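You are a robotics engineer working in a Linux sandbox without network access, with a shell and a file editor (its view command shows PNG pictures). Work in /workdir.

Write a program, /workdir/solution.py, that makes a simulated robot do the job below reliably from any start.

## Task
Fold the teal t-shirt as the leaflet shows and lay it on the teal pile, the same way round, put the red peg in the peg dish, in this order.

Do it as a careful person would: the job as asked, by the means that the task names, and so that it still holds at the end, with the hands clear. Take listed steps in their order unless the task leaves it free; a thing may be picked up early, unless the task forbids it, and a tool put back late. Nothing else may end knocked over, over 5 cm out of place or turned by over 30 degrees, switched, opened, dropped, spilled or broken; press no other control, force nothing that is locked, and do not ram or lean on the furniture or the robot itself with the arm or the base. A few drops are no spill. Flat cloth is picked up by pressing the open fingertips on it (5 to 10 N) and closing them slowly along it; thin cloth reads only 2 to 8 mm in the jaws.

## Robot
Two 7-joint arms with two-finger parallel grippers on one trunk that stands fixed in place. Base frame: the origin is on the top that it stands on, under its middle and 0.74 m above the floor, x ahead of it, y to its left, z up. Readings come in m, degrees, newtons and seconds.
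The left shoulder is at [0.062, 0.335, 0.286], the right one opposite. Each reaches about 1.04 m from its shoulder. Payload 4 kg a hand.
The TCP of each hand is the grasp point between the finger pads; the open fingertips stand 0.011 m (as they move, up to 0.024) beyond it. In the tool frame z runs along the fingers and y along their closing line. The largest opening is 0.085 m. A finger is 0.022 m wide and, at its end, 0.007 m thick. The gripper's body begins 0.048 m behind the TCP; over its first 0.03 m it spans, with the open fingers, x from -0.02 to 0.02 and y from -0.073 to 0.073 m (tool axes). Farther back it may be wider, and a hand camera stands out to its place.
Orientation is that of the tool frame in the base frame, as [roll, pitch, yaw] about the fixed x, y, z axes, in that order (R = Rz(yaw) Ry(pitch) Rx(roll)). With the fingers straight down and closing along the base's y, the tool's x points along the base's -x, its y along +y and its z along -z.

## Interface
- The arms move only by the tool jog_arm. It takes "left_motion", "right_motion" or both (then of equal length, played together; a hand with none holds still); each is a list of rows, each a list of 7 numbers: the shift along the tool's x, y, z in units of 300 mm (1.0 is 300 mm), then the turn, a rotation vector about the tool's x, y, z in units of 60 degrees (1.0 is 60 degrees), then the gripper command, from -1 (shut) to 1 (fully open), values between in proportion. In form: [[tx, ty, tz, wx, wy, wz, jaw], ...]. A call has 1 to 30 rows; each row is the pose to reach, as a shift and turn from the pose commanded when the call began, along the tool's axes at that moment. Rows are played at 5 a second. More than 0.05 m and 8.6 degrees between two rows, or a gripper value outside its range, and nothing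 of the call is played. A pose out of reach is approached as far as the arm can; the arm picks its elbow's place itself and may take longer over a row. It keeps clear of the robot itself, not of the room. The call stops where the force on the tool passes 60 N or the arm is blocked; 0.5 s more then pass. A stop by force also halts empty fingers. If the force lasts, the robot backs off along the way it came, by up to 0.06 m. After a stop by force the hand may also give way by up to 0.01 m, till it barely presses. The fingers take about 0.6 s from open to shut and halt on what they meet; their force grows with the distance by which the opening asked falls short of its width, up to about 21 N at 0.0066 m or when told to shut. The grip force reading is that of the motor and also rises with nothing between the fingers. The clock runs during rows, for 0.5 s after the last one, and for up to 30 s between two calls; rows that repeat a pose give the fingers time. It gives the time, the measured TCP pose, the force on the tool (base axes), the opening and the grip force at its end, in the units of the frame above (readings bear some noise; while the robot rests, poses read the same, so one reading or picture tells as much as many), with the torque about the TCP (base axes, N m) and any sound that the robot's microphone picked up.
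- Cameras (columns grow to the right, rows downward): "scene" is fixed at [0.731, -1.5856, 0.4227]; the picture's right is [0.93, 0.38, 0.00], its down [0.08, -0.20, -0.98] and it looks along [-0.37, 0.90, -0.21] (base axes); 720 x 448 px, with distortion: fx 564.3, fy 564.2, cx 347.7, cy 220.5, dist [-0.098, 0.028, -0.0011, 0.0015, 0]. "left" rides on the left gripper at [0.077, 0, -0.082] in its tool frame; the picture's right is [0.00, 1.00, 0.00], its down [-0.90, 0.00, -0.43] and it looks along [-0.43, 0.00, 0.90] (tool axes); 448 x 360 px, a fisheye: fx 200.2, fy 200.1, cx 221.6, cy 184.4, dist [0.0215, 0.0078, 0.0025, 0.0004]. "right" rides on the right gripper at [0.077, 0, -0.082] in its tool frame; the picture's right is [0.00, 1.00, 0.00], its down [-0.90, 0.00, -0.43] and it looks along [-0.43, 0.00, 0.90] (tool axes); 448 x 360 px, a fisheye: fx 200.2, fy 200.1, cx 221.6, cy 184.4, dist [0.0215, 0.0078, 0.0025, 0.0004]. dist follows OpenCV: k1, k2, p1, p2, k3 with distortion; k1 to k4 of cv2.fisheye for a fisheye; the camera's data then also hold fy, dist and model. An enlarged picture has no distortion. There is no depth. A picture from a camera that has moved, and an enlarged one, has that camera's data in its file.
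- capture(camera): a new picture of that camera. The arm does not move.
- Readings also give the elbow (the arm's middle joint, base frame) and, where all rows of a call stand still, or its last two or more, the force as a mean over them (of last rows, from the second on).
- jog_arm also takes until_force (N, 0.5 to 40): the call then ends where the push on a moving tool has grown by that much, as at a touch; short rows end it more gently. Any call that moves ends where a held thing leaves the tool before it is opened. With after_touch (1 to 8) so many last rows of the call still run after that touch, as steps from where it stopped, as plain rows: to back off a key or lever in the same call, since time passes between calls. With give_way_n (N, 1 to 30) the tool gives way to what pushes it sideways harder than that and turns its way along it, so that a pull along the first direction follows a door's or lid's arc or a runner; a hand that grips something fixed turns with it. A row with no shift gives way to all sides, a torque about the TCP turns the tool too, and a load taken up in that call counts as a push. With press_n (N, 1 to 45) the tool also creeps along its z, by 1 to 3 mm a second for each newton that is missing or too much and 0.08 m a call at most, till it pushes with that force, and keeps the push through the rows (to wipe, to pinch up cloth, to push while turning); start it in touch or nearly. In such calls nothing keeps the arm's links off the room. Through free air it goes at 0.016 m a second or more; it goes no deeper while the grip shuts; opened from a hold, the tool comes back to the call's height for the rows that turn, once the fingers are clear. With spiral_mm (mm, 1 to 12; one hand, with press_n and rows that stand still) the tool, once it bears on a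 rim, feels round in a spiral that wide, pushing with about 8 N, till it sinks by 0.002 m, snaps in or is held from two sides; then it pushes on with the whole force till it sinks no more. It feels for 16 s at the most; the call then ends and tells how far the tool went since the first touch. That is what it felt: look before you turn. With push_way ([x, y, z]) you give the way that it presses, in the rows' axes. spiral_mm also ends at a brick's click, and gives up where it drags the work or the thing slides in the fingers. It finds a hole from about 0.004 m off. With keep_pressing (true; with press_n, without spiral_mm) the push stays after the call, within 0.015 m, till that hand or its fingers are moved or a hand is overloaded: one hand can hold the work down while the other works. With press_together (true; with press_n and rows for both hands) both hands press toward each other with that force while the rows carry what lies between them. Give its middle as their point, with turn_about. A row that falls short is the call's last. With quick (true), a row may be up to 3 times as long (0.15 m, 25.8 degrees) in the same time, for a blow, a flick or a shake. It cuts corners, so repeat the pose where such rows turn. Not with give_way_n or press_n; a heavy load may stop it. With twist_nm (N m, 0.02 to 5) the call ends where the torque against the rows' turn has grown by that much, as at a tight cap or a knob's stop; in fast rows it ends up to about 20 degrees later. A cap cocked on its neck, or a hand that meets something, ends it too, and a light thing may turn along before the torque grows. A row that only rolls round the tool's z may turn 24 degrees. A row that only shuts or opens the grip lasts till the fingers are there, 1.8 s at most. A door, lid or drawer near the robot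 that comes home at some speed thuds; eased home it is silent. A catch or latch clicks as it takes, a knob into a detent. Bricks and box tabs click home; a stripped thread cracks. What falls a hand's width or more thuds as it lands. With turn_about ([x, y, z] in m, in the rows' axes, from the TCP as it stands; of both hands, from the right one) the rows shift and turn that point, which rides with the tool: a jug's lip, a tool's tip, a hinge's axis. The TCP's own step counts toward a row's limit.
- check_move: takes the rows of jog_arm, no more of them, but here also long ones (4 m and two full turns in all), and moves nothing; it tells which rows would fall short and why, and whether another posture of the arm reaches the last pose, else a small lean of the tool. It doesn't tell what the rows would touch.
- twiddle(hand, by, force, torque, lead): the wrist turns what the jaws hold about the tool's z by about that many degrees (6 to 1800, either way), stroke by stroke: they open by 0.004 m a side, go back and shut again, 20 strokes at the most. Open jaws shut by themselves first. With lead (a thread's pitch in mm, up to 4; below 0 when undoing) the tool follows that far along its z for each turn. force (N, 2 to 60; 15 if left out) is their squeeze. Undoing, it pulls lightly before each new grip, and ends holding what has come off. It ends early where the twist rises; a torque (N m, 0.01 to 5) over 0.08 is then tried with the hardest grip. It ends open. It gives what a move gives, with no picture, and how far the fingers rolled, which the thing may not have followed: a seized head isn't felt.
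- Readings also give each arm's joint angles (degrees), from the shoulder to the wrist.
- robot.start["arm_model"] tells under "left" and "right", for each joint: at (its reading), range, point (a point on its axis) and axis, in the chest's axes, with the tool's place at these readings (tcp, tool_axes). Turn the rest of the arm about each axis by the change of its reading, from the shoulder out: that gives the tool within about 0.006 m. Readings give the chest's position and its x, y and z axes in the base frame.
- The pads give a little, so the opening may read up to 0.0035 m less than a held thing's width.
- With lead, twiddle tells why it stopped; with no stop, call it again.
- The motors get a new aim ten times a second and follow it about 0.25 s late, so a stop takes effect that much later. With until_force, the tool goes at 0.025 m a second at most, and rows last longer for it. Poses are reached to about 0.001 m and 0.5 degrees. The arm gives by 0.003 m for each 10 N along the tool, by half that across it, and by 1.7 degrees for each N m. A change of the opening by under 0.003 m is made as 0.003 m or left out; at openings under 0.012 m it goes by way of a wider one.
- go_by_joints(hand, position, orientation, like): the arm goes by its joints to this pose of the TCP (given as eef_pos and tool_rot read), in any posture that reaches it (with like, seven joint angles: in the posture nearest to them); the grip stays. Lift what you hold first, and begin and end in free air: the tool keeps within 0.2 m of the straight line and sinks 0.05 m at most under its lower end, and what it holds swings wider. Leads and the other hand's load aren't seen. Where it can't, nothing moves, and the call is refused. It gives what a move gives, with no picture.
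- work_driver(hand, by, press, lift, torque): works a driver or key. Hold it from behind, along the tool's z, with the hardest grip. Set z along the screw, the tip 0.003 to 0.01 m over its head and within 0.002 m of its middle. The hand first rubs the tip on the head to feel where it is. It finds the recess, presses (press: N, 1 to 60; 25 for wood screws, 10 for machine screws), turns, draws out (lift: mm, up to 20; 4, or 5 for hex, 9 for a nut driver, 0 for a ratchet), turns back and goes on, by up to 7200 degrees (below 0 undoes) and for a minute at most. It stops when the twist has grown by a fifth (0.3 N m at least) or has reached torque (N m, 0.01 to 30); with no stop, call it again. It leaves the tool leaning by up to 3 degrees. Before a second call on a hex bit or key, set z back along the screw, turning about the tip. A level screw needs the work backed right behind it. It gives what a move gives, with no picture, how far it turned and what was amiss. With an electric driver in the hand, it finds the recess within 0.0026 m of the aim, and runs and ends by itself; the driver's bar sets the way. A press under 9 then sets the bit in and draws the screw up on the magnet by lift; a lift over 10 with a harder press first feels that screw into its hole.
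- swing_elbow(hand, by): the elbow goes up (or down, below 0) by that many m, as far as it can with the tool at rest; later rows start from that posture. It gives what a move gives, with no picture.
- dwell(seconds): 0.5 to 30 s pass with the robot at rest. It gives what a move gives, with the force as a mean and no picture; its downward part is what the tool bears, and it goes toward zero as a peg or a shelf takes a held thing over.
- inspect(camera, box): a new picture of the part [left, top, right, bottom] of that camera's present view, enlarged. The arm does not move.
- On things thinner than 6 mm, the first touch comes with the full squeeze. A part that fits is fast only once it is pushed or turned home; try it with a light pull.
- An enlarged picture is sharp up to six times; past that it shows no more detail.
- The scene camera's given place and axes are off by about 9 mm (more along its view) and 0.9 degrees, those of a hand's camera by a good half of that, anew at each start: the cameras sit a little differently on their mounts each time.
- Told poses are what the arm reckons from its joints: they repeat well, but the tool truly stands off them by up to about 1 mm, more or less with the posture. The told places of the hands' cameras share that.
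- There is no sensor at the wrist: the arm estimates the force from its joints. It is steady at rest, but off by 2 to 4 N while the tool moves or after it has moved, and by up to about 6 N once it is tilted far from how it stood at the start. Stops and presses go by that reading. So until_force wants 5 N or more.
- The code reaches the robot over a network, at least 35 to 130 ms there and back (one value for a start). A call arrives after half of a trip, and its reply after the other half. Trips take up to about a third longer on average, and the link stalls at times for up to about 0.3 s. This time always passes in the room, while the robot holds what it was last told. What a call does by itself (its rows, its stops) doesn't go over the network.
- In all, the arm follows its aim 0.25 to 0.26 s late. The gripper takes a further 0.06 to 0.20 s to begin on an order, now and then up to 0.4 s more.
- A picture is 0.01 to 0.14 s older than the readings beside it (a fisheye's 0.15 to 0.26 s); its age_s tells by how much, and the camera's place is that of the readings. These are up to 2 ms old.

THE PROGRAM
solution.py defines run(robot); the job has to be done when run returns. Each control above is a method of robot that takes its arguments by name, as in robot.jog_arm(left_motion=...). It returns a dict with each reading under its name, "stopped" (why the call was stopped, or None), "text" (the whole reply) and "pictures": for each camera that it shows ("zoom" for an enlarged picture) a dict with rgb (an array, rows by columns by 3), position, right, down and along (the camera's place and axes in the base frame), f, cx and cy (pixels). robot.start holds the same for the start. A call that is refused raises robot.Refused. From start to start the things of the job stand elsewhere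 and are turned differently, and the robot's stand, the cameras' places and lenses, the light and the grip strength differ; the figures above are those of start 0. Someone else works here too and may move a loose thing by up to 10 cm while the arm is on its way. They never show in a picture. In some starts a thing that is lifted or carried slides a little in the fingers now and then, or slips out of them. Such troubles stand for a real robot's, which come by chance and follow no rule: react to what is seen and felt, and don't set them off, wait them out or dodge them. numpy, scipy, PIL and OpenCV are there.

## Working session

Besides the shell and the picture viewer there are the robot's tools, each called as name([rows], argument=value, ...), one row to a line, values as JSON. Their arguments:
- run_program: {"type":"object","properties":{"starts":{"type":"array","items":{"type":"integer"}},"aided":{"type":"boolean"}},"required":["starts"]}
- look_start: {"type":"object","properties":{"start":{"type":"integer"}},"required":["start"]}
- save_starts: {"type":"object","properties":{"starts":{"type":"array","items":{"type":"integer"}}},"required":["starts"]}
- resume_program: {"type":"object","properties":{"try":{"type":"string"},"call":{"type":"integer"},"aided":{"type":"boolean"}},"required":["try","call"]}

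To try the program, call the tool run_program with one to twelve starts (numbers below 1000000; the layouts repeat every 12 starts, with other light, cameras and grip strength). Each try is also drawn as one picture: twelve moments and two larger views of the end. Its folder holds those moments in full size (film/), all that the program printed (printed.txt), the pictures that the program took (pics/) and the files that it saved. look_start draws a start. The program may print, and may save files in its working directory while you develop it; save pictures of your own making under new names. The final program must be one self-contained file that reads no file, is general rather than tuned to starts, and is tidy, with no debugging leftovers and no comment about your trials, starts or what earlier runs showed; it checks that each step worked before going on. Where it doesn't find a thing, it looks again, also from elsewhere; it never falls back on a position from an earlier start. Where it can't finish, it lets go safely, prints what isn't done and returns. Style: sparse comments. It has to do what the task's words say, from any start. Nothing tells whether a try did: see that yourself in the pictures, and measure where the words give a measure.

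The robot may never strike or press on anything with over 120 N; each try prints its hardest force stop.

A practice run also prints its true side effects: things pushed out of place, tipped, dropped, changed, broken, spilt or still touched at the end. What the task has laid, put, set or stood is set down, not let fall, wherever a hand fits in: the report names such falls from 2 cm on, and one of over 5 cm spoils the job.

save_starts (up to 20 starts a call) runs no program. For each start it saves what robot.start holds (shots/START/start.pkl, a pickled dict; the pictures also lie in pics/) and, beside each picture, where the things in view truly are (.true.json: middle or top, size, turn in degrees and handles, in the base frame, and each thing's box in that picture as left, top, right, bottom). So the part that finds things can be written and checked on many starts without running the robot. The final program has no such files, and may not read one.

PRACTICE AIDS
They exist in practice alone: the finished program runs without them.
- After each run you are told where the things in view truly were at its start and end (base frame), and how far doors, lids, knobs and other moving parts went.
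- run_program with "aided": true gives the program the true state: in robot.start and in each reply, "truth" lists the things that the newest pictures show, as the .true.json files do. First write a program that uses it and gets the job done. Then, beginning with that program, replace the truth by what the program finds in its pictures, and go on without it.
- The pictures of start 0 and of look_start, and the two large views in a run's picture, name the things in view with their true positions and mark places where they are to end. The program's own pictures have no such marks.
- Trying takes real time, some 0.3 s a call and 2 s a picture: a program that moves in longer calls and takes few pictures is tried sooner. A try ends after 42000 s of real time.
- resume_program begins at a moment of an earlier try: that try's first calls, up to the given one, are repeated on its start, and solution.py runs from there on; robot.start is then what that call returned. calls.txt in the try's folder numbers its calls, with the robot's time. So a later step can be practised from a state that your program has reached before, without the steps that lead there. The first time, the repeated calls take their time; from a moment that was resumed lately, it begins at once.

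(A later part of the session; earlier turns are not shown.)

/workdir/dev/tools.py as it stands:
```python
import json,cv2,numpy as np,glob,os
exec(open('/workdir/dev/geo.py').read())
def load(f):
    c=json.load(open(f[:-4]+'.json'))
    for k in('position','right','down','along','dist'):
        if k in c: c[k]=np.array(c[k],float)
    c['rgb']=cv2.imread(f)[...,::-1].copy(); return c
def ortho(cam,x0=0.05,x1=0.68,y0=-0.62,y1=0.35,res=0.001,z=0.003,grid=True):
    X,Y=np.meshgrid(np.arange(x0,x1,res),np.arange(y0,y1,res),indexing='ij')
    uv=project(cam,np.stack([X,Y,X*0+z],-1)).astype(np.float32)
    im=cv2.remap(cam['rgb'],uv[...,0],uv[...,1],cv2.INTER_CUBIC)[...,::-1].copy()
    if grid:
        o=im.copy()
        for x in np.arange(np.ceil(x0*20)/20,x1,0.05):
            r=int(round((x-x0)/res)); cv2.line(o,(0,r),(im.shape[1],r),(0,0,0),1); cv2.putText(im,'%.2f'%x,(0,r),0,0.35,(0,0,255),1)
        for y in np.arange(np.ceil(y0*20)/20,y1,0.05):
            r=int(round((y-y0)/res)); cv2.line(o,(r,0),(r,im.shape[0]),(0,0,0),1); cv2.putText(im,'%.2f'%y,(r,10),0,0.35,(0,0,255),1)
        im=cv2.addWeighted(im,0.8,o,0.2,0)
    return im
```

```bash
cd /workdir; ls; ls dev; cat dev/main.py
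```

```text
dev
pics
runs
shots
solution.py
start0
build.sh
dry.py
e1.py
e2.py
e3.py
e4.py
geo.py
hooks.py
kin.py
lg.py
lib0.py
lib1.py
log.txt
main.py
mk.sh
mont.py
pick.py
tools.py
v5.py
vis.py
vt.py
w.py
"""Fold the t-shirt, lay it on the pile, then put the peg in its dish.

The shirt stays print up: each of the leaflet's three creases is pinched with both
hands, lifted, and laid down again so that the part beyond it trails underneath.
"""
from collections import namedtuple
from itertools import product

import cv2
import numpy as np
from scipy import ndimage
from scipy.optimize import least_squares
from scipy.spatial.transform import Rotation as Rot

X, Y, Z = np.eye(3)
HANDS = ("left", "right")
OPEN = 0.085
CAMERA_IN_TOOL = np.array([0.077, 0, -0.082])
RIGHT_SHOULDER = np.array([0.062, -0.335, 0.286])
WRIST_BEHIND_TCP = 0.31
WRIST_REACH = (0.26, 0.715)
ELBOW_OUT = dict(position=[0.5, -0.25, 0.2], orientation=[180, 0, 0], like=[-31, 46, -74, 94, 46, 76, -51])

# Balls (centre, radius) round the hand, in tool axes, and round the robot's own mast and pedestals.
HAND_BALLS = [((0, s * 0.024, 0), 0.013) for s in (1, -1)] + [((0, s * 0.038, -0.06), 0.024) for s in (1, -1)] + [
    ((0, 0, -0.11), 0.04), ((0, 0, -0.17), 0.047), ((0.075, 0, -0.095), 0.025), ((0.06, 0, -0.2), 0.04)]
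STAND_BALLS = [((0, 0, 0.025), 0.052), ((0, 0, 0.07), 0.042), ((-0.02, 0, 0.16), 0.022), ((-0.04, 0, 0.23), 0.022)] + [
    ((x, y, 0.1), 0.015) for x in (0, 0.022, 0.044, 0.066) for y in (-0.015, 0.015)] + [
    ((0.062, y, z), 0.058) for y in (-0.335, 0.335) for z in (0.04, 0.11, 0.18, 0.25)]

CELL = 0.001
TABLE = ((-0.05, -0.62), (0.66, 0.37))
CLOTH = 0.003

CREASES = {1: 0.081, -1: 0.088}
SIDE_PINCH = 0.05
SIDE_PRESS = 9
COLLAR_GRIP = 0.058
SECOND_PULL = 0.015
MIDDLE_PINCH = 0.07
MIDDLE_PRESS = 10
MIDDLE_SPREAD = 0.05
MIDDLE_LEAN = {"left": 14, "right": 28}
COLLAR_EXCESS = 0.004
TRAIL = 0.03
TOE_IN = 0

Pose = namedtuple("Pose", "place turn opening", defaults=(None, None))
Shape = namedtuple("Shape", "neck along length width")
Peg = namedtuple("Peg", "middle along rim")


class Unfinished(Exception):
    pass


def unit(v):
    return v / np.linalg.norm(v)


def heading(v):
    return np.degrees(np.arctan2(v[1], v[0]))


def leftward(v):
    return np.cross(Z, v)


def downward(facing):
    """Fingers straight down, the hand's camera on the side of the direction given."""
    return Rot.from_euler("xz", [180, heading(facing)], degrees=True)


def leaning(turn, toward, degrees):
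    """The same turn with the fingertips swung toward a level direction."""
    return Rot.from_rotvec(np.cross(toward, Z) * degrees, degrees=True) * turn


def finger_length(opening):
    """How far the fingertips stand beyond the TCP."""
    return np.sqrt(0.057 ** 2 - (opening / 2 - 0.006) ** 2) - 0.033


def tips_at(point, turn, opening=0.0):
    return Pose(point - turn.apply(Z) * finger_length(opening), turn, opening)


def lowest_corner(turn, opening=0.0):
    """How far a leaning hand's lowest fingertip corner lies under the point between its tips."""
    return 0.011 * abs(turn.apply(X)[2]) + (opening / 2 + 0.006) * abs(turn.apply(Y)[2])


def wrist_distance(pose):
    return np.linalg.norm(pose.place - pose.turn.apply(Z) * WRIST_BEHIND_TCP - RIGHT_SHOULDER)


def clearance(pose, balls):
    own = pose.place + pose.turn.apply([c for c, _ in HAND_BALLS])
    gaps = np.linalg.norm(own[:, None] - np.array([c for c, _ in balls]), axis=-1)
    return (gaps - np.add.outer([r for _, r in HAND_BALLS], [r for _, r in balls])).min()


def project(cam, points):
    rel = np.asarray(points, float) - cam["position"]
    x, y, z = rel @ cam["right"], rel @ cam["down"], rel @ cam["along"]
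    if cam.get("model") != "fisheye": return np.stack([cam["cx"] + cam["f"] * x / z, cam["cy"] + cam["f"] * y / z], -1)  #X
    r = np.maximum(np.hypot(x, y), 1e-9)
    angle = np.arctan2(r, z)
    scale = angle * np.polyval([*cam["dist"][::-1], 1], angle * angle) / r
    return np.stack([cam["cx"] + cam["f"] * x * scale, cam["cy"] + cam["fy"] * y * scale], -1)


def remount(cam, error):
    """The camera's data with a shift and a turn of its mount, both in its own axes."""
    axes = np.array([cam["right"], cam["down"], cam["along"]], float)
    right, down, along = Rot.from_rotvec(error[3:]).as_matrix().T @ axes
    return {**cam, "position": cam["position"] + error[:3] @ axes, "right": right, "down": down, "along": along}


def calibrate(sights):
    """Mount error and true places of marks from sights (camera, mark's name, its apparent place)."""
    names = sorted({name for _, name, _ in sights})
    first = np.array([np.mean([seen for _, n, seen in sights if n == name], 0) for name in names])

    def places(x):
        return dict(zip(names, first + x[6:].reshape(-1, 3)))

    def misfit(x):
        marks = places(x)
        pixels = [project(remount(cam, x[:6]), marks[name]) - project(cam, seen) for cam, name, seen in sights]
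        level = [(marks[name][2] - CLOTH) / 0.0005 for name in names if name != "pile"]
        return np.r_[np.ravel(pixels) / 0.3, x[:6] / [0.004, 0.004, 0.008, 0.008, 0.008, 0.008], level]

    fit = least_squares(misfit, np.zeros(6 + first.size), loss="soft_l1", f_scale=2.0, x_scale=0.005, max_nfev=40)
    return fit.x[:6], places(fit.x)


class Garment:
    """A garment's outline and the middle of its print, as points on the table's plane."""

    def __init__(self, rim, middle, area, motif):
        self.rim, self.middle, self.area, self.motif = rim, middle, area, motif

    def local(self, origin, along):
        rel = self.rim - origin
        return rel @ along, rel @ leftward(along)

    def side(self, origin, along, sign, span):
        """Slope and offset of the left (+1) or right (-1) edge over a span along the garment."""
        a, b = self.local(origin, along)
        keep = (a > span[0]) & (a < span[1]) & (sign * b > 0)
        return np.polyfit(a[keep], b[keep], 1)

    def ends(self, origin, along):
        a, b = self.local(origin, along)
        central = abs(b) < 0.03
        return np.median(a[central & (a < a.mean())]), np.median(a[central & (a > a.mean())])

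    def shape(self, along, span):
        """The shape squared to the side edges over a share of the length, from a rough direction."""
        origin = self.middle
        for _ in range(3):
            near, far = self.ends(origin, along)
            part = near + np.array(span) * (far - near)
            left, right = (self.side(origin, along, sign, part) for sign in (1, -1))
            slope, offset = (left + right) / 2
            origin = origin + leftward(along) * offset
            along = unit(along + leftward(along) * slope)
        near, far = self.ends(origin, along)
        return Shape(origin + along * near, along, far - near, np.polyval(left - right, part.mean()))


class Plan:
    """A picture redrawn as seen from straight above, true to scale at one height."""

    def __init__(self, cam, height, area=TABLE):
        self.corner = np.array(area[0][:2], float)
        x, y = np.meshgrid(*(np.arange(a, b, CELL) for a, b in zip(area[0][:2], area[1][:2])), indexing="ij")
        pixels = project(cam, np.stack([x, y, np.full_like(x, height)], -1)).astype(np.float32)
        rgb = cv2.remap(np.ascontiguousarray(cam["rgb"]), pixels[..., 0], pixels[..., 1], cv2.INTER_LINEAR)
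        self.r, self.g, self.b = np.moveaxis(cv2.GaussianBlur(rgb.astype(np.float32), (0, 0), 1.0), -1, 0)

    def place(self, cells):
        xy = self.corner + np.asarray(cells, float) * CELL
        return np.concatenate([xy, np.zeros_like(xy[..., :1])], -1)

    def blobs(self, mask, least):
        labels, count = ndimage.label(ndimage.binary_opening(mask, iterations=2))
        areas = np.bincount(labels.ravel()) * CELL ** 2
        return [labels == i for i in range(1, count + 1) if areas[i] > least]

    def rim(self, mask):
        lines = cv2.findContours(mask.astype(np.uint8), cv2.RETR_EXTERNAL, cv2.CHAIN_APPROX_NONE)[0]
        return self.place(max(lines, key=len)[:, 0, ::-1])

    def middle(self, mask):
        return self.place(np.argwhere(mask).mean(0))

    def garments(self):
        teal = (np.minimum(self.g, self.b) - self.r) / (self.g + self.r + 20) > 0.045
        found = []
        for mask in self.blobs(teal, 0.02):
            whole = ndimage.binary_fill_holes(mask)
            depth = ndimage.distance_transform_edt(whole & ~mask) * CELL
            motif = self.middle(depth > depth.max() / 2) if depth.max() > 0.01 else None
            found.append(Garment(self.rim(whole), self.middle(whole), whole.sum() * CELL ** 2, motif))
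        return found

    def red_rims(self):
        red = (self.r - self.g) / (self.r + self.g + 20) > 0.19
        return [self.rim(mask) for mask in self.blobs(ndimage.binary_closing(red, iterations=2), 0.0005)]

    def peg(self):
        for rim in self.red_rims():
            middle, size, angle = cv2.minAreaRect(rim[:, :2].astype(np.float32))
            if 0.06 < max(size) < 0.1 and min(size) < 0.04:
                along = np.linalg.svd(rim - rim.mean(0), full_matrices=False)[2][0]
                ends = (rim - rim.mean(0)) @ along
                return Peg(rim.mean(0) + along * (ends.min() + ends.max()) / 2, along, rim)
        return None

    def dish(self):
        for rim in self.red_rims():
            hull = cv2.convexHull(rim[:, :2].astype(np.float32))
            middle, radius = cv2.minEnclosingCircle(hull)
            if 0.05 < radius < 0.075 and cv2.contourArea(hull) > 0.75 * np.pi * radius ** 2:
                return np.array([*middle, 0.0])
        return None


class Arms:
    def __init__(self, robot):
        self.robot, self.state = robot, robot.start
        self.opening = {hand: OPEN for hand in HANDS}

    def pose(self, hand):
        turn = Rot.from_euler("xyz", self.state[hand + "_tool_rot"], degrees=True)
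        return Pose(np.array(self.state[hand + "_eef_pos"], float), turn, self.opening[hand])

    def width(self, hand):
        return self.state[hand + "_width"]

    def play(self, paths, **options):
        """Plays one pose a row for each hand; returns why the robot stopped, if it did."""
        for first in range(0, len(next(iter(paths.values()))), 30):
            motions = {}
            for hand, path in paths.items():
                now, part = self.pose(hand), path[first:first + 30]
                back = now.turn.inv()
                motions[hand + "_motion"] = [np.r_[back.apply(p.place - now.place) / 0.3, (back * p.turn).as_rotvec(degrees=True) / 60,
                                                   np.clip(2 * p.opening / OPEN - 1, -1, 1)].tolist() for p in part]
                self.opening[hand] = part[-1].opening
            self.state = self.robot.jog_arm(**motions, **options)
            short(self, {h: p[first:first + 30][-1] for h, p in paths.items()})  #X
            if self.state["stopped"]:
                return self.state["stopped"]
        return None

    def move(self, left=None, right=None, step=0.047, rest=0, **options):
        """Takes the hands through their waypoints together; a waypoint's missing parts are kept."""
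        ways = {hand: way if isinstance(way, list) else [way] for hand, way in zip(HANDS, (left, right)) if way}
        paths = {hand: [self.pose(hand)] for hand in ways}
        for goals in zip(*ways.values()):
            legs = {}
            for hand, goal in zip(ways, goals):
                start = paths[hand][-1]
                goal = Pose(*(old if new is None else new for old, new in zip(start, goal)))
                legs[hand] = start, goal.place - start.place, (start.turn.inv() * goal.turn).as_rotvec(), goal.opening - start.opening
            rows = int(max(max(np.linalg.norm(shift) / step, np.linalg.norm(turn) / 0.145) for _, shift, turn, _ in legs.values())) + 1
            for hand, (start, shift, turn, widen) in legs.items():
                paths[hand] += [Pose(start.place + shift * t, start.turn * Rot.from_rotvec(turn * t), start.opening + widen * t)
                                for t in np.arange(1, rows + 1) / rows]
        return self.play({hand: path[1:] + path[-1:] * rest for hand, path in paths.items()}, **options)

    def pinch(self, grips, opening, force, thickness):
        """grips: hand -> (point on the cloth, turn, way to the finger that stays put). True if all hold cloth."""
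        def above(height):
            return {hand: tips_at(point + Z * (height + lowest_corner(turn)), turn, opening) for hand, (point, turn, _) in grips.items()}

        high, near, touching = (above(thickness + gap) for gap in (0.04, 0.008, -0.002))
        self.move(**{hand: [high[hand], near[hand], touching[hand]] for hand in grips})
        rows = int(np.ceil(opening / 0.005 - 1e-6))
        paths = {}
        for hand, (point, turn, way) in grips.items():
            level = self.pose(hand).place[2]
            paths[hand] = []
            for share in np.minimum(np.arange(1, rows + 3) / rows, 1):
                left = opening * (1 - share)
                pose = tips_at(point + way * opening / 2 * share, turn, left)
                pose.place[2] = level - 0.85 * (finger_length(left) - finger_length(opening)) * turn.apply(Z)[2]
                paths[hand].append(pose)
        self.play(paths, press_n=force)
        note(self, "shut")  #X
        return all(self.width(hand) > 0.002 for hand in grips)


class Job:
    def __init__(self, robot):
        self.robot, self.arms = robot, Arms(robot)
        self.mount = np.zeros(6)
        self.to_do = ["folding the t-shirt and laying it on the pile", "putting the peg in the dish"]

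    def picture(self):
        reply = self.robot.capture(camera="right")
        keep_truth(reply)  #X
        return remount(reply["pictures"]["right"], self.mount)

    def look(self, over, height, facing=X):
        """A picture by the right hand's camera from straight above a point."""
        turn = leaning(downward(facing), facing, 10)
        place = np.array([over[0], over[1], height]) - turn.apply(CAMERA_IN_TOOL)
        self.arms.move(right=Pose(place, turn), rest=2)
        return self.picture()

    def find(self, what, over, height, read):
        """Looks from above a point, and from round about it, till read(picture) finds the thing."""
        for shift in (0 * Z, 0.05 * Z - 0.06 * Y, 0.05 * X + 0.04 * Y, 0.08 * Z + 0.08 * X - 0.1 * Y):
            found = read(self.look(over + shift, height + shift[2]))
            if found is not None:
                return found
        raise Unfinished(f"could not find {what}")

    def find_garment(self, what, over, level):
        def read(cam):
            near = [g for g in Plan(cam, level).garments() if g.motif is not None and np.linalg.norm(g.middle - over) < 0.16]
            return min(near, key=lambda g: np.linalg.norm(g.middle - over), default=None)

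        return self.find(what, over + 0.02 * X, 0.42, read)

    def park_left(self):
        self.arms.move(left=[Pose(np.array([0.33, 0.05, 0.24]), downward(X), OPEN), Pose(np.array([0.36, 0.48, 0.28]))])
< truncated lines 361-375 >
....12:
                    shape = garment.shape(unit(garment.middle - garment.motif), (0.5, 0.93))
                    marks.update(neck=shape.neck, hem=shape.neck + shape.along * shape.length)
                sights += [(cam, name, place + CLOTH * Z) for name, place in marks.items()]
        if not {"shirt", "pile"} <= {name for _, name, _ in sights}:
            raise Unfinished("could not find a spread shirt and a pile, both print up")
        self.mount, marks = calibrate(sights)
        self.pile_top = marks["pile"][2]
        self.pile = self.read_pile(min(Plan(remount(views[1], self.mount), self.pile_top - 0.005).garments(), key=lambda g: np.linalg.norm(g.middle - marks["pile"])))
        log("mount", self.mount, marks, self.pile)  #X
        return marks["shirt"] * (X + Y) + 0.05 * X

    def read_pile(self, garment):
        return garment.shape(unit(garment.motif - garment.middle), (0.25, 0.8))

    def fold_side(self, sign, start, goal, sleeve, swing, tilts):
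        """Lifts the left (+1) or right (-1) crease and lays it down with side and sleeve underneath.

        start and goal give the shirt's place; swing is how far inward of its goal the crease is lifted.
        """
        arms, crease = self.arms, CREASES[sign]
        stations = {"left": COLLAR_GRIP, "right": start.length - 0.05}
        outward, outward_then = sign * leftward(start.along), sign * leftward(goal.along)
        grips = {hand: (start.neck + start.along * a + outward * crease, downward(start.along), -outward) for hand, a in stations.items()}
        arms.move(left=[Pose(np.array([0.3, 0.05, 0.2]), downward(X), SIDE_PINCH), Pose(grips["left"][0] + 0.14 * Z + 0.04 * X + 0.05 * Y)],
                  right=[Pose(grips["right"][0] + 0.2 * Z - 0.03 * X, downward(X), SIDE_PINCH), Pose(grips["right"][0] + 0.14 * Z)])
        if not arms.pinch(grips, SIDE_PINCH, SIDE_PRESS, CLOTH):
            raise Unfinished("could not pinch the shirt")
        hang = sleeve - crease - SIDE_PINCH / 2
        lifted = {hand: point - outward * SIDE_PINCH / 2 for hand, (point, _, _) in grips.items()}
        laid = {hand: goal.neck + goal.along * (a + (0.002 if hand == "right" else -0.002)) + outward_then * (crease - SIDE_PINCH / 2)
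                for hand, a in stations.items()}

        def rising(hand, share):
            arc = share * np.pi / 2
            across = share if sign > 0 else (1 - np.cos(arc) + share) / 2
            point = lifted[hand] + (laid[hand] - outward_then * swing - lifted[hand]) * across
            turn = leaning(downward(start.along + (goal.along - start.along) * share), -outward_then, tilts[hand] * share / 2)
            return tips_at(point + Z * (0.004 + (hang + 0.012) * (np.sin(arc) + share) / 2), turn)

        def at(hand, out, height, tilt=1.0, opening=0.0):
            turn = leaning(downward(goal.along), -outward_then, tilts[hand] * tilt)
            return tips_at(laid[hand] + outward_then * out + Z * height, turn, opening)

        arms.move(**{hand: [rising(hand, share) for share in (0.1, 0.25, 0.4, 0.55, 0.7, 0.85, 1)] for hand in HANDS}, step=0.04)
        note(arms, "up", (0.12, -0.4, 0), (0.6, -0.03, 0.2))  #X
        descent = [(0.02 - swing, hang - 0.003, 0.7), (0.045 - swing, hang - 0.022, 0.9), (-0.56 * swing, 0.068), (-0.42 * swing, 0.048),
                   (-0.28 * swing, 0.032), (-0.14 * swing, 0.021), (0, 0.016)]
        arms.move(**{hand: [at(hand, *point) for point in descent] for hand in HANDS}, step=0.03)
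        note(arms, "low")  #X
        release = [(0.002, 0.018, 1, 0.012), (0.004, 0.019, 1, 0.022), (0.008, 0.02, 1, 0.024), (0.025, 0.022, 0.8, 0.024),
                   (0.045, 0.024, 0.6, 0.024), (0.055, 0.05, 0.4, 0.024), (0.04, 0.11, 0.1, 0.024)]
        arms.move(**{hand: [at(hand, *point) for point in release] for hand in HANDS})
        arms.move(left=[Pose(np.array([0.28, 0.0, 0.2]), downward(X), OPEN), Pose(np.array([0.33, 0.15, 0.25]))],
                  right=[Pose(laid["right"] + 0.2 * Z - 0.03 * X, downward(X), OPEN), Pose(laid["right"] + 0.26 * Z - 0.1 * X)])

    def fold_sides(self, around):
        """Returns roughly where the middle of the folded strip lies."""
        shirt = self.find_garment("the shirt", around, CLOTH)
        flat = shirt.shape(unit(shirt.middle - shirt.motif), (0.5, 0.93))
        sleeve = abs(shirt.local(flat.neck, flat.along)[1]).max()
        log("flat", flat, sleeve)  #X
        pile = self.pile
        pile_side = min((pile.neck + pile.along * a - leftward(pile.along) * pile.width / 2)[1] for a in (-0.02, pile.length))
        goal = flat._replace(neck=np.array([0.152, min(-0.095, pile_side - 0.085) - CREASES[1], 0]), along=X)
        self.fold_side(1, flat, goal, sleeve, sleeve - CREASES[1] + 0.01, {"left": 25, "right": 25})

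        shirt = self.find_garment("the shirt", goal.neck + 0.2 * X - 0.03 * Y, 0.008)
        note(self.arms, "S1", (0.12, -0.45, 0), (0.6, -0.03, 0.03), True)  #X
        along = shirt.shape(X, (0.5, 0.93)).along
        half = flat._replace(neck=shirt.motif + along * shirt.ends(shirt.motif, along)[0], along=along)
        first = shirt.side(half.neck, along, 1, (0.05, 0.4))
        folded = np.polyval(first, 0.2)
        log("half", half, first, folded)  #X
        goal = half._replace(neck=half.neck - leftward(along) * SECOND_PULL)
        self.fold_side(-1, half, goal, sleeve, folded + CREASES[-1] - SIDE_PINCH / 2 - 0.012 + SECOND_PULL, {"left": 0, "right": 40})
        return goal.neck + along * flat.length / 2

    def fold_onto_pile(self, around):
        """Lifts the strip by its middle and drapes both halves on the pile, the collar's on top."""
        arms = self.arms
        self.park_left()
        self.pile = pile = self.read_pile(self.find_garment("the pile", self.pile.neck + self.pile.along * 0.1, self.pile_top - 0.005))
        shirt = self.find_garment("the shirt", around, 0.01)
        note(arms, "S2", (0.12, -0.35, 0), (0.6, -0.03, 0.03), True)  #X
        strip = shirt.shape(X, (0.25, 0.75))
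        log("strip", strip, pile)  #X
        middle = strip.neck + strip.along * (strip.length / 2 + COLLAR_EXCESS)
        sides = {"left": 1, "right": -1}

        def turn(hand, along, tilt=0.0, toe=0.0):
            outward = sides[hand] * leftward(along)
            return leaning(leaning(downward(outward), -outward, MIDDLE_LEAN[hand] + toe), -along, tilt)

        def at(hand, point, along, tilt=0.0, opening=0.0, toe=0.0):
            return tips_at(point + sides[hand] * leftward(along) * MIDDLE_SPREAD, turn(hand, along, tilt, toe), opening)

        apart = {hand: Pose(middle + sides[hand] * leftward(strip.along) * 0.13 + 0.15 * Z, turn(hand, strip.along), MIDDLE_PINCH) for hand in HANDS}
        arms.move(left=[Pose(np.array([0.38, 0.2, 0.24]), downward(X + Y)), apart["left"]],
                  right=[Pose(middle - 0.13 * Y + 0.25 * Z, downward(X - Y)), apart["right"]])
        grips = {hand: (middle + sides[hand] * leftward(strip.along) * MIDDLE_SPREAD, turn(hand, strip.along), -strip.along) for hand in HANDS}
        if not arms.pinch(grips, MIDDLE_PINCH, MIDDLE_PRESS, 0.008):
            raise Unfinished("could not pinch the shirt")
        hang = strip.length / 2 - MIDDLE_PINCH / 2 + 0.004
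        ridge = middle - strip.along * MIDDLE_PINCH / 2
        clear = hang + self.pile_top + 0.016
        arms.move(**{hand: [at(hand, ridge + Z * height, strip.along, toe=TOE_IN * min(1, height / 0.15)) for height in (0.02, 0.06, 0.15, clear)] for hand in HANDS}, step=0.035)
        note(arms, "up")  #X
        laid = pile.neck + pile.along * (pile.length + 0.004 - MIDDLE_PINCH / 2) + Z * self.pile_top
        tilt = next((t for t in range(30, 0, -2) if wrist_distance(at("right", laid + 0.03 * Z + 0.015 * pile.along, pile.along, t)) < WRIST_REACH[1]), 0)
        log("tilt", tilt)  #X

        def over_pile(hand, ahead, height, share=1.0, opening=0.0):
            return at(hand, laid + pile.along * ahead + Z * height, pile.along, tilt * share, opening, TOE_IN * min(1, height / 0.1))

        def trailing(height):
            return 0.028 - height - TRAIL * min(1, (height - 0.028) / 0.06), height

        start = trailing(hang - 0.02)[0] - 0.045
        arms.move(**{hand: [over_pile(hand, start, hang + 0.016, 0.3), over_pile(hand, start + 0.015, hang - 0.012, 0.5)] for hand in HANDS}, step=0.035)
        note(arms, "there", (0.2, 0, 0), (0.6, 0.33, 0.28))  #X
        drape = [(*trailing(hang - 0.02), 0.7), (*trailing(0.12), 0.9), trailing(0.088)]
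        arms.move(**{hand: [over_pile(hand, *point) for point in drape] for hand in HANDS}, step=0.025)
        note(arms, "lay1", (0.25, 0, 0), (0.6, 0.33, 0.18))  #X
        drape = [trailing(0.06), trailing(0.04), (0, 0.028)]
        arms.move(**{hand: [over_pile(hand, *point) for point in drape] for hand in HANDS}, step=0.025)
        note(arms, "lay2", (0.25, 0, 0), (0.6, 0.33, 0.12))  #X
        release = [(0.002, 0.03, 1, 0.025), (0.004, 0.031, 1, 0.038), (0.008, 0.032, 1, 0.04), (0.02, 0.045, 0.8, 0.04),
                   (0.02, 0.075, 0.5, 0.04), (0.005, 0.12, 0.1, 0.04)]
        arms.move(**{hand: [over_pile(hand, *point) for point in release] for hand in HANDS})
        if PAT: pat(self, pile, turn)  #X
        arms.move(left=[Pose(laid + 0.2 * Z + 0.15 * Y, downward(X + Y), OPEN), Pose(np.array([0.36, 0.48, 0.28]), downward(X))],
                  right=[Pose(laid + 0.2 * Z - 0.1 * Y - 0.04 * X, downward(X - Y), OPEN), Pose(laid + 0.27 * Z - 0.08 * Y - 0.1 * X, downward(X))])
        self.stack = self.find_garment("the stack", pile.neck + pile.along * 0.1, self.pile_top + 0.02)
        note(arms, "S3", pile.neck + pile.along * 0.1 - [0.14, 0.13, 0], pile.neck + pile.along * 0.1 + [0.14, 0.13, 0.09], True)  #X

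    def peg_grip(self, peg, dish):
        """The grip across the peg that keeps the hand best clear of its surroundings."""
        balls = STAND_BALLS + [(point + Z * (self.pile_top + 0.02), 0.02) for point in self.stack.rim[::20]]
        balls += [(dish + 0.055 * np.array([np.cos(a), np.sin(a), 0]) + 0.028 * Z, 0.01) for a in np.arange(0, 6.28, 0.3)]
        options = []
        for facing, shift, pitch, roll in product((peg.along, -peg.along), (0, -0.012, 0.012), (0, -6, 6, -14, 14, -22, 22), (0, -10, 10)):
            turn = leaning(leaning(downward(facing), facing, pitch), leftward(facing), roll)
            pose = tips_at(peg.middle + facing * shift + Z * (0.002 + lowest_corner(turn, 0.03)), turn, 0.02)._replace(opening=0.044)
            if facing[0] > -0.45 and wrist_distance(pose) > WRIST_REACH[0]:
                options.append((min(clearance(pose, balls), 0.02) - 0.0002 * abs(pitch) - 0.0005 * abs(roll) - 0.2 * abs(shift) + 0.001 * facing[0], pose))
        if not options:
            raise Unfinished("the peg lies out of reach")
        log("grip score", max(o[0] for o in options))  #X
        return max(options, key=lambda option: option[0])[1]

    def pick_peg(self, peg, dish):
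        """Returns the grip and where the peg lay, or None if it is not in the hand."""
        arms = self.arms
        for _ in range(4):
            grip = self.peg_grip(peg, dish)
            hover = Pose(grip.place - grip.turn.apply(Z) * 0.09, grip.turn, OPEN)
            level = max(arms.pose("right").place[2], 0.17)
            arms.move(right=[Pose(hover.place * (X + Y) + Z * level, grip.turn, OPEN), hover._replace(opening=0.06)], rest=2)
            seen = Plan(self.picture(), 0.012, (peg.middle - 0.17, peg.middle + 0.17)).peg()
            log("peg", peg[:2], seen and seen[:2])  #X
            if seen is None:
                return None
            settled = np.linalg.norm(seen.middle - peg.middle) < 0.008 and abs(seen.along @ peg.along) > 0.985
            peg = seen
            if settled:
                break
            arms.move(right=Pose(hover.place + 0.06 * Z))
        else:
            return None
        grip = Pose(grip.place + self.lateral(grip, peg), grip.turn, grip.opening)
        arms.move(right=[Pose(grip.place - grip.turn.apply(Z) * 0.04, grip.turn, grip.opening), grip], step=0.025, rest=1)
        arms.move(right=Pose(grip.place, grip.turn, 0.0), rest=1)
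        note(arms, "peg shut")  #X
        arms.move(right=[hover._replace(opening=0.0), Pose(hover.place + 0.06 * Z)], step=0.03)
        note(arms, "peg up")  #X
        return (grip, peg) if arms.width("right") > 0.006 else None

    def lateral(self, grip, peg):
        across = leftward(peg.along)
        return across * ((peg.middle - grip.place - grip.turn.apply(Z) * finger_length(0.02)) @ across)

    def place_peg(self, grip, peg, dish):
        arms = self.arms

        def read(cam):
            return Plan(cam, 0.033).dish()

        arms.move(right=Pose(np.array([max(dish[0], 0.17), (dish[1] + peg.middle[1]) / 2, 0.2]), downward(X)))
        dish = self.find("the dish", np.array([max(dish[0] - 0.02, 0.15), min(dish[1], 0.18), 0]), 0.3, read)
        log("dish", dish)  #X
        balls = STAND_BALLS + [(point + Z * (self.pile_top + 0.02), 0.02) for point in self.stack.rim[::20]]
        options = []
        for yaw in range(-90, 91, 15):
            spin = Rot.from_euler("z", yaw - heading(grip.turn.apply(X)), degrees=True)
            pose = Pose(dish + spin.apply(grip.place - peg.middle) + 0.005 * Z, spin * grip.turn, 0.0)
            options.append((min(clearance(pose, balls), 0.03) - 0.00005 * abs(yaw), pose))
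        rest = max(options, key=lambda option: option[0])[1]
        arms.move(right=[Pose(rest.place + 0.13 * Z, rest.turn), Pose(rest.place + 0.015 * Z)], step=0.035)
        if arms.width("right") < 0.006:
            return
        arms.move(right=Pose(rest.place - 0.008 * Z), step=0.005, until_force=6)
        note(arms, "peg down")  #X
        arms.move(right=Pose(None, None, 0.04), rest=1)
        arms.move(right=Pose(rest.place + 0.14 * Z), step=0.03)

    def stow_peg(self):
        around = np.array([0.24, 0.07, 0])
        dish = self.find("the dish", around, 0.38, lambda cam: Plan(cam, 0.033).dish())
        for _ in range(4):
            peg = self.find("the peg", around, 0.38, lambda cam: Plan(cam, 0.012).peg())
            held = self.pick_peg(peg, dish)
            if held:
                self.place_peg(*held, dish)
                self.arms.move(right=Pose(None, None, OPEN))
                self.look((max(dish[0], 0.15), min(dish[1], 0.18)), 0.28)
                return
            self.arms.move(right=Pose(self.arms.pose("right").place * (X + Y) + 0.2 * Z, None, OPEN))
        raise Unfinished("could not pick up the peg")


def run(robot):
    job = Job(robot)
    variant(robot, job)  #X
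    try:
        job.fold_onto_pile(job.fold_sides(job.survey()))
        job.to_do.pop(0)
        job.stow_peg()
        job.to_do.pop(0)
    except Unfinished as trouble:
        print(f"Not done: {' and '.join(job.to_do)} ({trouble}).")
```

```bash
cd /workdir/dev; cat hooks.py; echo -----; cat v5.py; echo -----; cat build.sh; echo -----; cat dry.py
```

```text
import time
np.set_printoptions(precision=4, suppress=True, linewidth=250)
T0 = time.time(); LOG = open('log.txt', 'w'); G = {}
STARTS={0:(0.5525,-0.4526),1:(0.5148,-0.4035),2:(0.5148,-0.4431),3:(0.4609,-0.48),4:(0.464,-0.5935),5:(0.4527,-0.4945),6:(0.4871,-0.3086),7:(0.438,-0.3941),8:(0.4603,-0.4141),9:(0.4677,-0.4002),10:(0.4885,-0.474),11:(0.4245,-0.4613)}
def which(robot):
    p=robot.start["right_eef_pos"]; return min(STARTS,key=lambda k:np.hypot(STARTS[k][0]-p[0],STARTS[k][1]-p[1]))
def log(*a): print(*a, file=LOG, flush=True)
def keep_truth(reply): G['truth'] = reply.get('truth')
def short(arms, ends):
    if arms.state["stopped"]: log("STOP", arms.state["stopped"])
    for h, p in ends.items():
        q = arms.pose(h); e = np.linalg.norm(q.place - p.place); r = np.degrees((q.turn.inv() * p.turn).magnitude())
        if e > 0.012 or r > 3: log("SHORT", h, round(e, 4), round(r, 1), p.place, arms.state[h + '_joint angles'], arms.state["text"].split('\n')[-1][:300])
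def scene_zoom(robot, lo, hi):
    cam = robot.start["pictures"].get("scene")
    P = np.array([[x,y,z] for x in(lo[0],hi[0]) for y in(lo[1],hi[1]) for z in(lo[2],hi[2])]) - cam["position"]
    z = P @ cam["along"]; uv = np.c_[cam["cx"] + cam["f"] * (P @ cam["right"]) / z, cam["cy"] + cam["f"] * (P @ cam["down"]) / z]
    a, c = np.clip(uv.min(0),0,[719,447]), np.clip(uv.max(0),0,[719,447])
    robot.inspect(camera="scene", box=[int(a[0]),int(a[1]),int(c[0]),int(c[1])])
def note(arms, tag, lo=None, hi=None, top=False):
    L = arms.state
    log(tag, "t=%.1f" % L["time_s"], *[f"| {h[0]} {np.array(L[h+'_eef_pos'])} F{np.array(L[h+'_ft_force'])} w={L[h+'_width']} g={L[h+'_gripper_force']} q{np.round(L[h+'_joint angles']).astype(int)}" for h in HANDS], "rt=%.0f" % (time.time() - T0))
    if top:
        arms.robot.inspect(camera="right", box=[112,20,332,240] if tag[:2] != "S3" else [147,55,297,205])
        log("TRUTH", tag, [t for t in G.get('truth') or [] if t['name'] == 'teal t-shirt'])
    if lo is not None: scene_zoom(arms.robot, lo, hi)
-----
PAT = False
def pat(job, pile, turn):
    arms = job.arms; c = pile.neck + pile.along * 0.105 + Z * job.pile_top; n = leftward(pile.along); S = {"left": 1, "right": -1}
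    note(arms, "prepat", c - [0.14, 0.13, 0.042], c + [0.14, 0.13, 0.05])
    for a in (0.05, -0.04):
        P = lambda h, z: tips_at(c + pile.along * a + n * S[h] * 0.068 + Z * z, turn(h, pile.along), 0.05)
        arms.move(**{h: [P(h, 0.07), P(h, 0.04), P(h, 0.016)] for h in HANDS}, step=0.03, rest=2); note(arms, "pat")
        arms.move(**{h: [P(h, 0.07)] for h in HANDS}, step=0.03)
def variant(robot, job):
    k = which(robot); V = {}
    V["CREASES"] = [{1: 0.081, -1: 0.088}, {1: 0.074, -1: 0.082}][k % 2]
    V["SECOND_PULL"] = [0.012, 0.024][k // 2 % 2]
    V["MIDDLE_PINCH"] = [0.06, 0.07, 0.08][k % 3]
    V["MIDDLE_SPREAD"] = [0.042, 0.056][k // 6]
    V["TRAIL"] = [0.02, 0.05][k // 3 % 2]
    V["TOE_IN"] = 5 if k in (1, 4, 6, 11) else 0
    V["PAT"] = k in (0, 3, 7, 10)
    V["COLLAR_GRIP"] = 0.048 if k in (0, 3, 5, 6, 9, 10) else 0.06
    globals().update(V); log(k, V)
-----
#!/bin/bash
# build.sh final | build.sh variants.py
cd /workdir
if [ "$1" = final ]; then grep -v '#X$' dev/main.py > solution.py; else cat dev/main.py dev/hooks.py "$1" > solution.py; fi
python3 -c "compile(open('solution.py').read(),'s','exec')"
-----
import sys,pickle,json,numpy as np
sys.path.insert(0,'/workdir/dev'); import kin
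from scipy.spatial.transform import Rotation as Rot
class Fake:
    class Refused(Exception): pass
    def __init__(s,k,every=4):
        s.start=pickle.load(open(f'/workdir/shots/{k}/start.pkl','rb')); s.every=every
        s.start['truth']=json.load(open(f'/workdir/shots/{k}/pics/000_scene.true.json'))['things']
        s.st={a:b for a,b in s.start.items() if a!='pictures'}; s.t=0
    def jog_arm(s,left_motion=None,right_motion=None,**kw):
        M={h:m for h,m in(('left',left_motion),('right',right_motion)) if m}
        P0={h:(np.array(s.st[h+'_eef_pos']),Rot.from_euler('xyz',s.st[h+'_tool_rot'],degrees=True)) for h in('left','right')}
        n=len(next(iter(M.values()))); assert 1<=n<=30; cur=dict(P0)
        for i in range(n):
            for h,m in M.items():
                r=np.array(m[i]); p,R=P0[h]; q=(p+R.apply(r[:3]*0.3),R*Rot.from_rotvec(r[3:6]*60,degrees=True))
                if np.linalg.norm(q[0]-cur[h][0])>0.05 or np.degrees((cur[h][1].inv()*q[1]).magnitude())>8.6: print("REFUSED row",i)
                cur[h]=q
            if i==n-1 or (i%s.every==s.every-1): kin.check(cur,f'  {i:2d}')
        s.st=dict(s.st)
        for h in M:
            s.st[h+'_eef_pos']=list(cur[h][0]); s.st[h+'_tool_rot']=list(cur[h][1].as_euler('xyz',degrees=True)); s.st[h+'_width']=max(0.005,(M[h][-1][6]+1)/2*0.085)
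        s.t+=n*0.2+0.6; s.st['time_s']=s.t; return s.st
    def capture(s,camera): return {'pictures':s.start['pictures'],'truth':s.start['truth']}
    def go_by_joints(s,hand,position,orientation,like=None):
        s.st=dict(s.st); s.st[hand+'_eef_pos']=position; s.st[hand+'_tool_rot']=orientation; s.t+=8; return s.st
    def inspect(s,**k): return {}
    def __getattr__(s,n): return lambda **k: s.st
if __name__=='__main__':
    import warnings; warnings.simplefilter('ignore')
    G={}; exec(open('/workdir/solution.py').read(),G); G['Bot'].show=lambda s,tag='':None
    for k in sys.argv[1:]:
        f=Fake(int(k),8); G['run'](f); print('sim time',f.t)
```

```bash
cd /workdir/dev; sed -n 355,380p main.py; echo ----; cat kin.py; echo ----; cat vt.py; echo; cat pick.py; cat mont.py; ls ../shots; ls ../runs
```

```text
        log("mount", self.mount, marks, self.pile)  #X
        return marks["shirt"] * (X + Y) + 0.05 * X

    def read_pile(self, garment):
        return garment.shape(unit(garment.motif - garment.middle), (0.25, 0.8))

    def fold_side(self, sign, start, goal, sleeve, swing, tilts):
        """Lifts the left (+1) or right (-1) crease and lays it down with side and sleeve underneath.

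        start and goal give the shirt's place; swing is how far inward of its goal the crease is lifted.
        """
        arms, crease = self.arms, CREASES[sign]
        stations = {"left": COLLAR_GRIP, "right": start.length - 0.05}
        outward, outward_then = sign * leftward(start.along), sign * leftward(goal.along)
        grips = {hand: (start.neck + start.along * a + outward * crease, downward(start.along), -outward) for hand, a in stations.items()}
        arms.move(left=[Pose(np.array([0.3, 0.05, 0.2]), downward(X), SIDE_PINCH), Pose(grips["left"][0] + 0.14 * Z + 0.04 * X + 0.05 * Y)],
                  right=[Pose(grips["right"][0] + 0.2 * Z - 0.03 * X, downward(X), SIDE_PINCH), Pose(grips["right"][0] + 0.14 * Z)])
        if not arms.pinch(grips, SIDE_PINCH, SIDE_PRESS, CLOTH):
            raise Unfinished("could not pinch the shirt")
        hang = sleeve - crease - SIDE_PINCH / 2
        lifted = {hand: point - outward * SIDE_PINCH / 2 for hand, (point, _, _) in grips.items()}
        laid = {hand: goal.neck + goal.along * (a + (0.002 if hand == "right" else -0.002)) + outward_then * (crease - SIDE_PINCH / 2)
                for hand, a in stations.items()}

        def rising(hand, share):
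            arc = share * np.pi / 2
----
import numpy as np
SH={'left':np.array([0.062,0.335,0.286]),'right':np.array([0.062,-0.335,0.286])}
A,B,T=0.4208,0.3143,0.31
def segd(p,q,r,s):
    t=np.linspace(0,1,12)[:,None]; a=p+(q-p)*t; d=s-r
    k=np.clip((a-r)@d/(d@d),0,1)[:,None]
    return np.linalg.norm(a-r-k*d,axis=1).min()
def arm(h,p,R,swivel=0):
    z=R.apply([0,0,1]); W=p-z*T; S=SH[h]; d=np.linalg.norm(W-S); e=(W-S)/d
    dd=np.clip(d,0.243,0.734); a=(A*A-B*B+dd*dd)/(2*dd); r=np.sqrt(max(A*A-a*a,0))
    up=np.array([0,0,1.])-e*e[2]; up/=np.linalg.norm(up); sd=np.cross(e,up)
    E=S+e*a+r*(up*np.cos(np.radians(swivel))+sd*np.sin(np.radians(swivel)))
    f=(W-E)/np.linalg.norm(W-E); q6=np.degrees(np.arccos(f@z))
    x=R.apply([1,0,0]); y=R.apply([0,1,0])
    caps=[(S*[1,1,0],S,0.048,'base'),(S,E,0.055,'upper'),(E,W,0.045,'fore'),(W,p-z*0.09,0.045,'wrist'),(p-z*0.07-y*0.04,p-z*0.07+y*0.04,0.025,'body'),(p-z*0.05,p+z*0.015,0.013,'fing'),(p-z*0.11+x*0.04,p-z*0.085+x*0.08,0.02,'cam')]
    return dict(d=d,q6=q6,caps=caps,W=W,E=E)
def check(poses,tag=''):
    M={h:arm(h,np.array(v[0],float),v[1]) for h,v in poses.items()}
    s=tag
    for h,m in M.items():
        own=min(segd(c[0],c[1],m['caps'][0][0],m['caps'][0][1])-c[2]-0.048 for c in m['caps'][3:])
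        low=min(min(c[0][2],c[1][2])-c[2] for c in (m['caps'][3],m['caps'][4],m['caps'][6]))
        s+=f" | {h[0]} p{np.round(poses[h][0],3)} d={m['d']:.3f}{'!' if not 0.25<m['d']<0.725 else ''} q6={m['q6']:.0f}{'!' if m['q6']>114 else ''} own={own:.2f} low={low:.3f}"
    if len(M)==2:
        c=min((segd(a[0],a[1],b[0],b[1])-a[2]-b[2],a[3],b[3]) for a in M['left']['caps'] for b in M['right']['caps'])
        s+=f" | gap {c[0]:.3f} {c[1]}-{c[2]}{' !!' if c[0]<0.02 else ''}"
    print(s)
import pickle
from scipy.spatial.transform import Rotation as Rot
from scipy.optimize import least_squares
AM=pickle.load(open('/workdir/shots/0/start.pkl','rb'))['arm_model']
def fk(h,q):
    m=AM[h]; R=np.eye(3); t=np.zeros(3); pts=[]
    for a,p,ax,qq in zip(m['at'],m['point'],m['axis'],q):
        p=np.array(p); pts.append(R@p+t+[0,0,0.2858])
        Q=Rot.from_rotvec(np.array(ax)/np.linalg.norm(ax)*np.radians(qq-a)).as_matrix()
        t=t+R@(p-Q@p); R=R@Q
    return R@np.array(m['tcp'])+t+[0,0,0.2858], Rot.from_matrix(R@np.array(m['tool_axes']).T), pts
def ik(h,p,R,swivel,q0=None):
    E=arm(h,np.array(p,float),R,swivel)['E']
    def f(q):
        a,b,pts=fk(h,q); return np.r_[a-p,(b.inv()*R).as_rotvec()*0.3,(pts[3]-E)*0.05]
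    best=None
    for q7 in(-120,0,120):
      for s in (-1,1):
        r=least_squares(f,[0,40,s*30,80,0,60,q7],bounds=([-175,0,-175,2,-175,0,-175],[175,126,175,145,175,117,175]))
        if best is None or r.cost<best.cost: best=r
    return best.x.round(0),best.cost,E.round(2)
----
import sys,glob,json,time; sys.path.insert(0,'/workdir/dev')
from tools import *
from scipy import ndimage
from scipy.optimize import least_squares
from scipy.spatial.transform import Rotation as Rot
HANDS=("left","right")
from collections import namedtuple
np.set_printoptions(precision=1,suppress=True,linewidth=200)
Z=np.array([0,0,1.]); X=np.array([1.,0,0])
def unit(a): a=np.array(a,float); return a/np.linalg.norm(a)
def ang(a): return np.degrees(np.arctan2(a[1],a[0]))
exec(open('/workdir/dev/vis.py').read())
def truth(k):
    T=json.load(open(f'/workdir/shots/{k}/pics/000_scene.true.json'))['things']
    return {t['name']:t for t in sorted(T,key=lambda t:t['centre'][2])}
def pics(run,k,kind): return sorted(glob.glob(f'/workdir/runs/{run}_start{k}/pics/*_{kind}.png'))
def calib(run,k):
    sights=[]
    for h in HANDS:
        for f in pics(run,k,h)[0:3]:
            cam=load(f); G=Plan(cam,0.003).garments()
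            for g in G:
                if g.motif is None: continue
                if g.middle[1]>-0.02:
                    if 0.03<g.area<0.075: sights.append((h,cam,'pile',g.motif+Z*0.003))
                else:
                    sights.append((h,cam,'sun',g.motif+Z*0.003))
                    if h=='right' and not f.endswith('000_right.png'):
                        s=g.square(unit(g.middle-g.motif),(0.5,0.93)); sights+=[(h,cam,'neck',s.neck+Z*0.003),(h,cam,'hem',s.neck+s.along*s.length+Z*0.003)]
    return mount_errors(sights,{'pile':(0.04,0.02),'sun':(0.003,0.001),'neck':(0.003,0.001),'hem':(0.003,0.001)})
def prof(g,o,u,A):
    a,b=g.local(o,u); r=[]
    for s in(1,-1):
        r.append([ (np.max(s*b[abs(a-x)<0.004]) if (abs(a-x)<0.004).any() else np.nan) for x in A])
    return (np.array(r)*1e3).round().astype(int)

import sys,glob
# pick.py RUN kind index starts...
run,kind=sys.argv[1:3]; idx=[int(i) for i in sys.argv[3].split(',')]
for k in (sys.argv[4:] or range(12)):
    F=sorted(glob.glob(f'/workdir/runs/{run}_start{k}/pics/*_{kind}.png'))
    for i in idx:
        if -len(F)<=i<len(F): print(F[i])
import cv2,glob,numpy as np,sys
def mont(fs,cols=3,out='/workdir/pics/z.png',W=640):
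    ims=[]
    for f in fs:
        i=cv2.imread(f); s=W/i.shape[1]; i=cv2.resize(i,None,fx=s,fy=s,interpolation=cv2.INTER_AREA if s<1 else cv2.INTER_CUBIC)
        cv2.putText(i,f.split('/')[-3].split('_')[-1]+' '+f.split('/')[-1],(4,16),0,0.5,(0,0,255),2); ims.append(i)
    while len(ims)%cols: ims.append(ims[0]*0)
    rows=[]
    for k in range(0,len(ims),cols):
        H=max(i.shape[0] for i in ims[k:k+cols])
        rows.append(np.hstack([cv2.copyMakeBorder(i,0,H-i.shape[0],0,W-i.shape[1],0) for i in ims[k:k+cols]]))
    cv2.imwrite(out,np.vstack(rows))
if __name__=="__main__":
    mont(sys.argv[3:],int(sys.argv[1]),W=int(sys.argv[2]))
0
1
10
11
2
3
4
5
6
7
8
9
002_start1
003_start3
004_start3
005_start3
006_start1
006_start3
006_start8
007_start0
007_start1
007_start10
007_start11
007_start2
007_start3
007_start4
007_start5
007_start6
007_start7
007_start8
007_start9
008_start0
008_start2
008_start7
009_start0
009_start1
009_start10
009_start11
009_start2
009_start3
009_start4
009_start5
009_start6
009_start7
009_start8
009_start9
```

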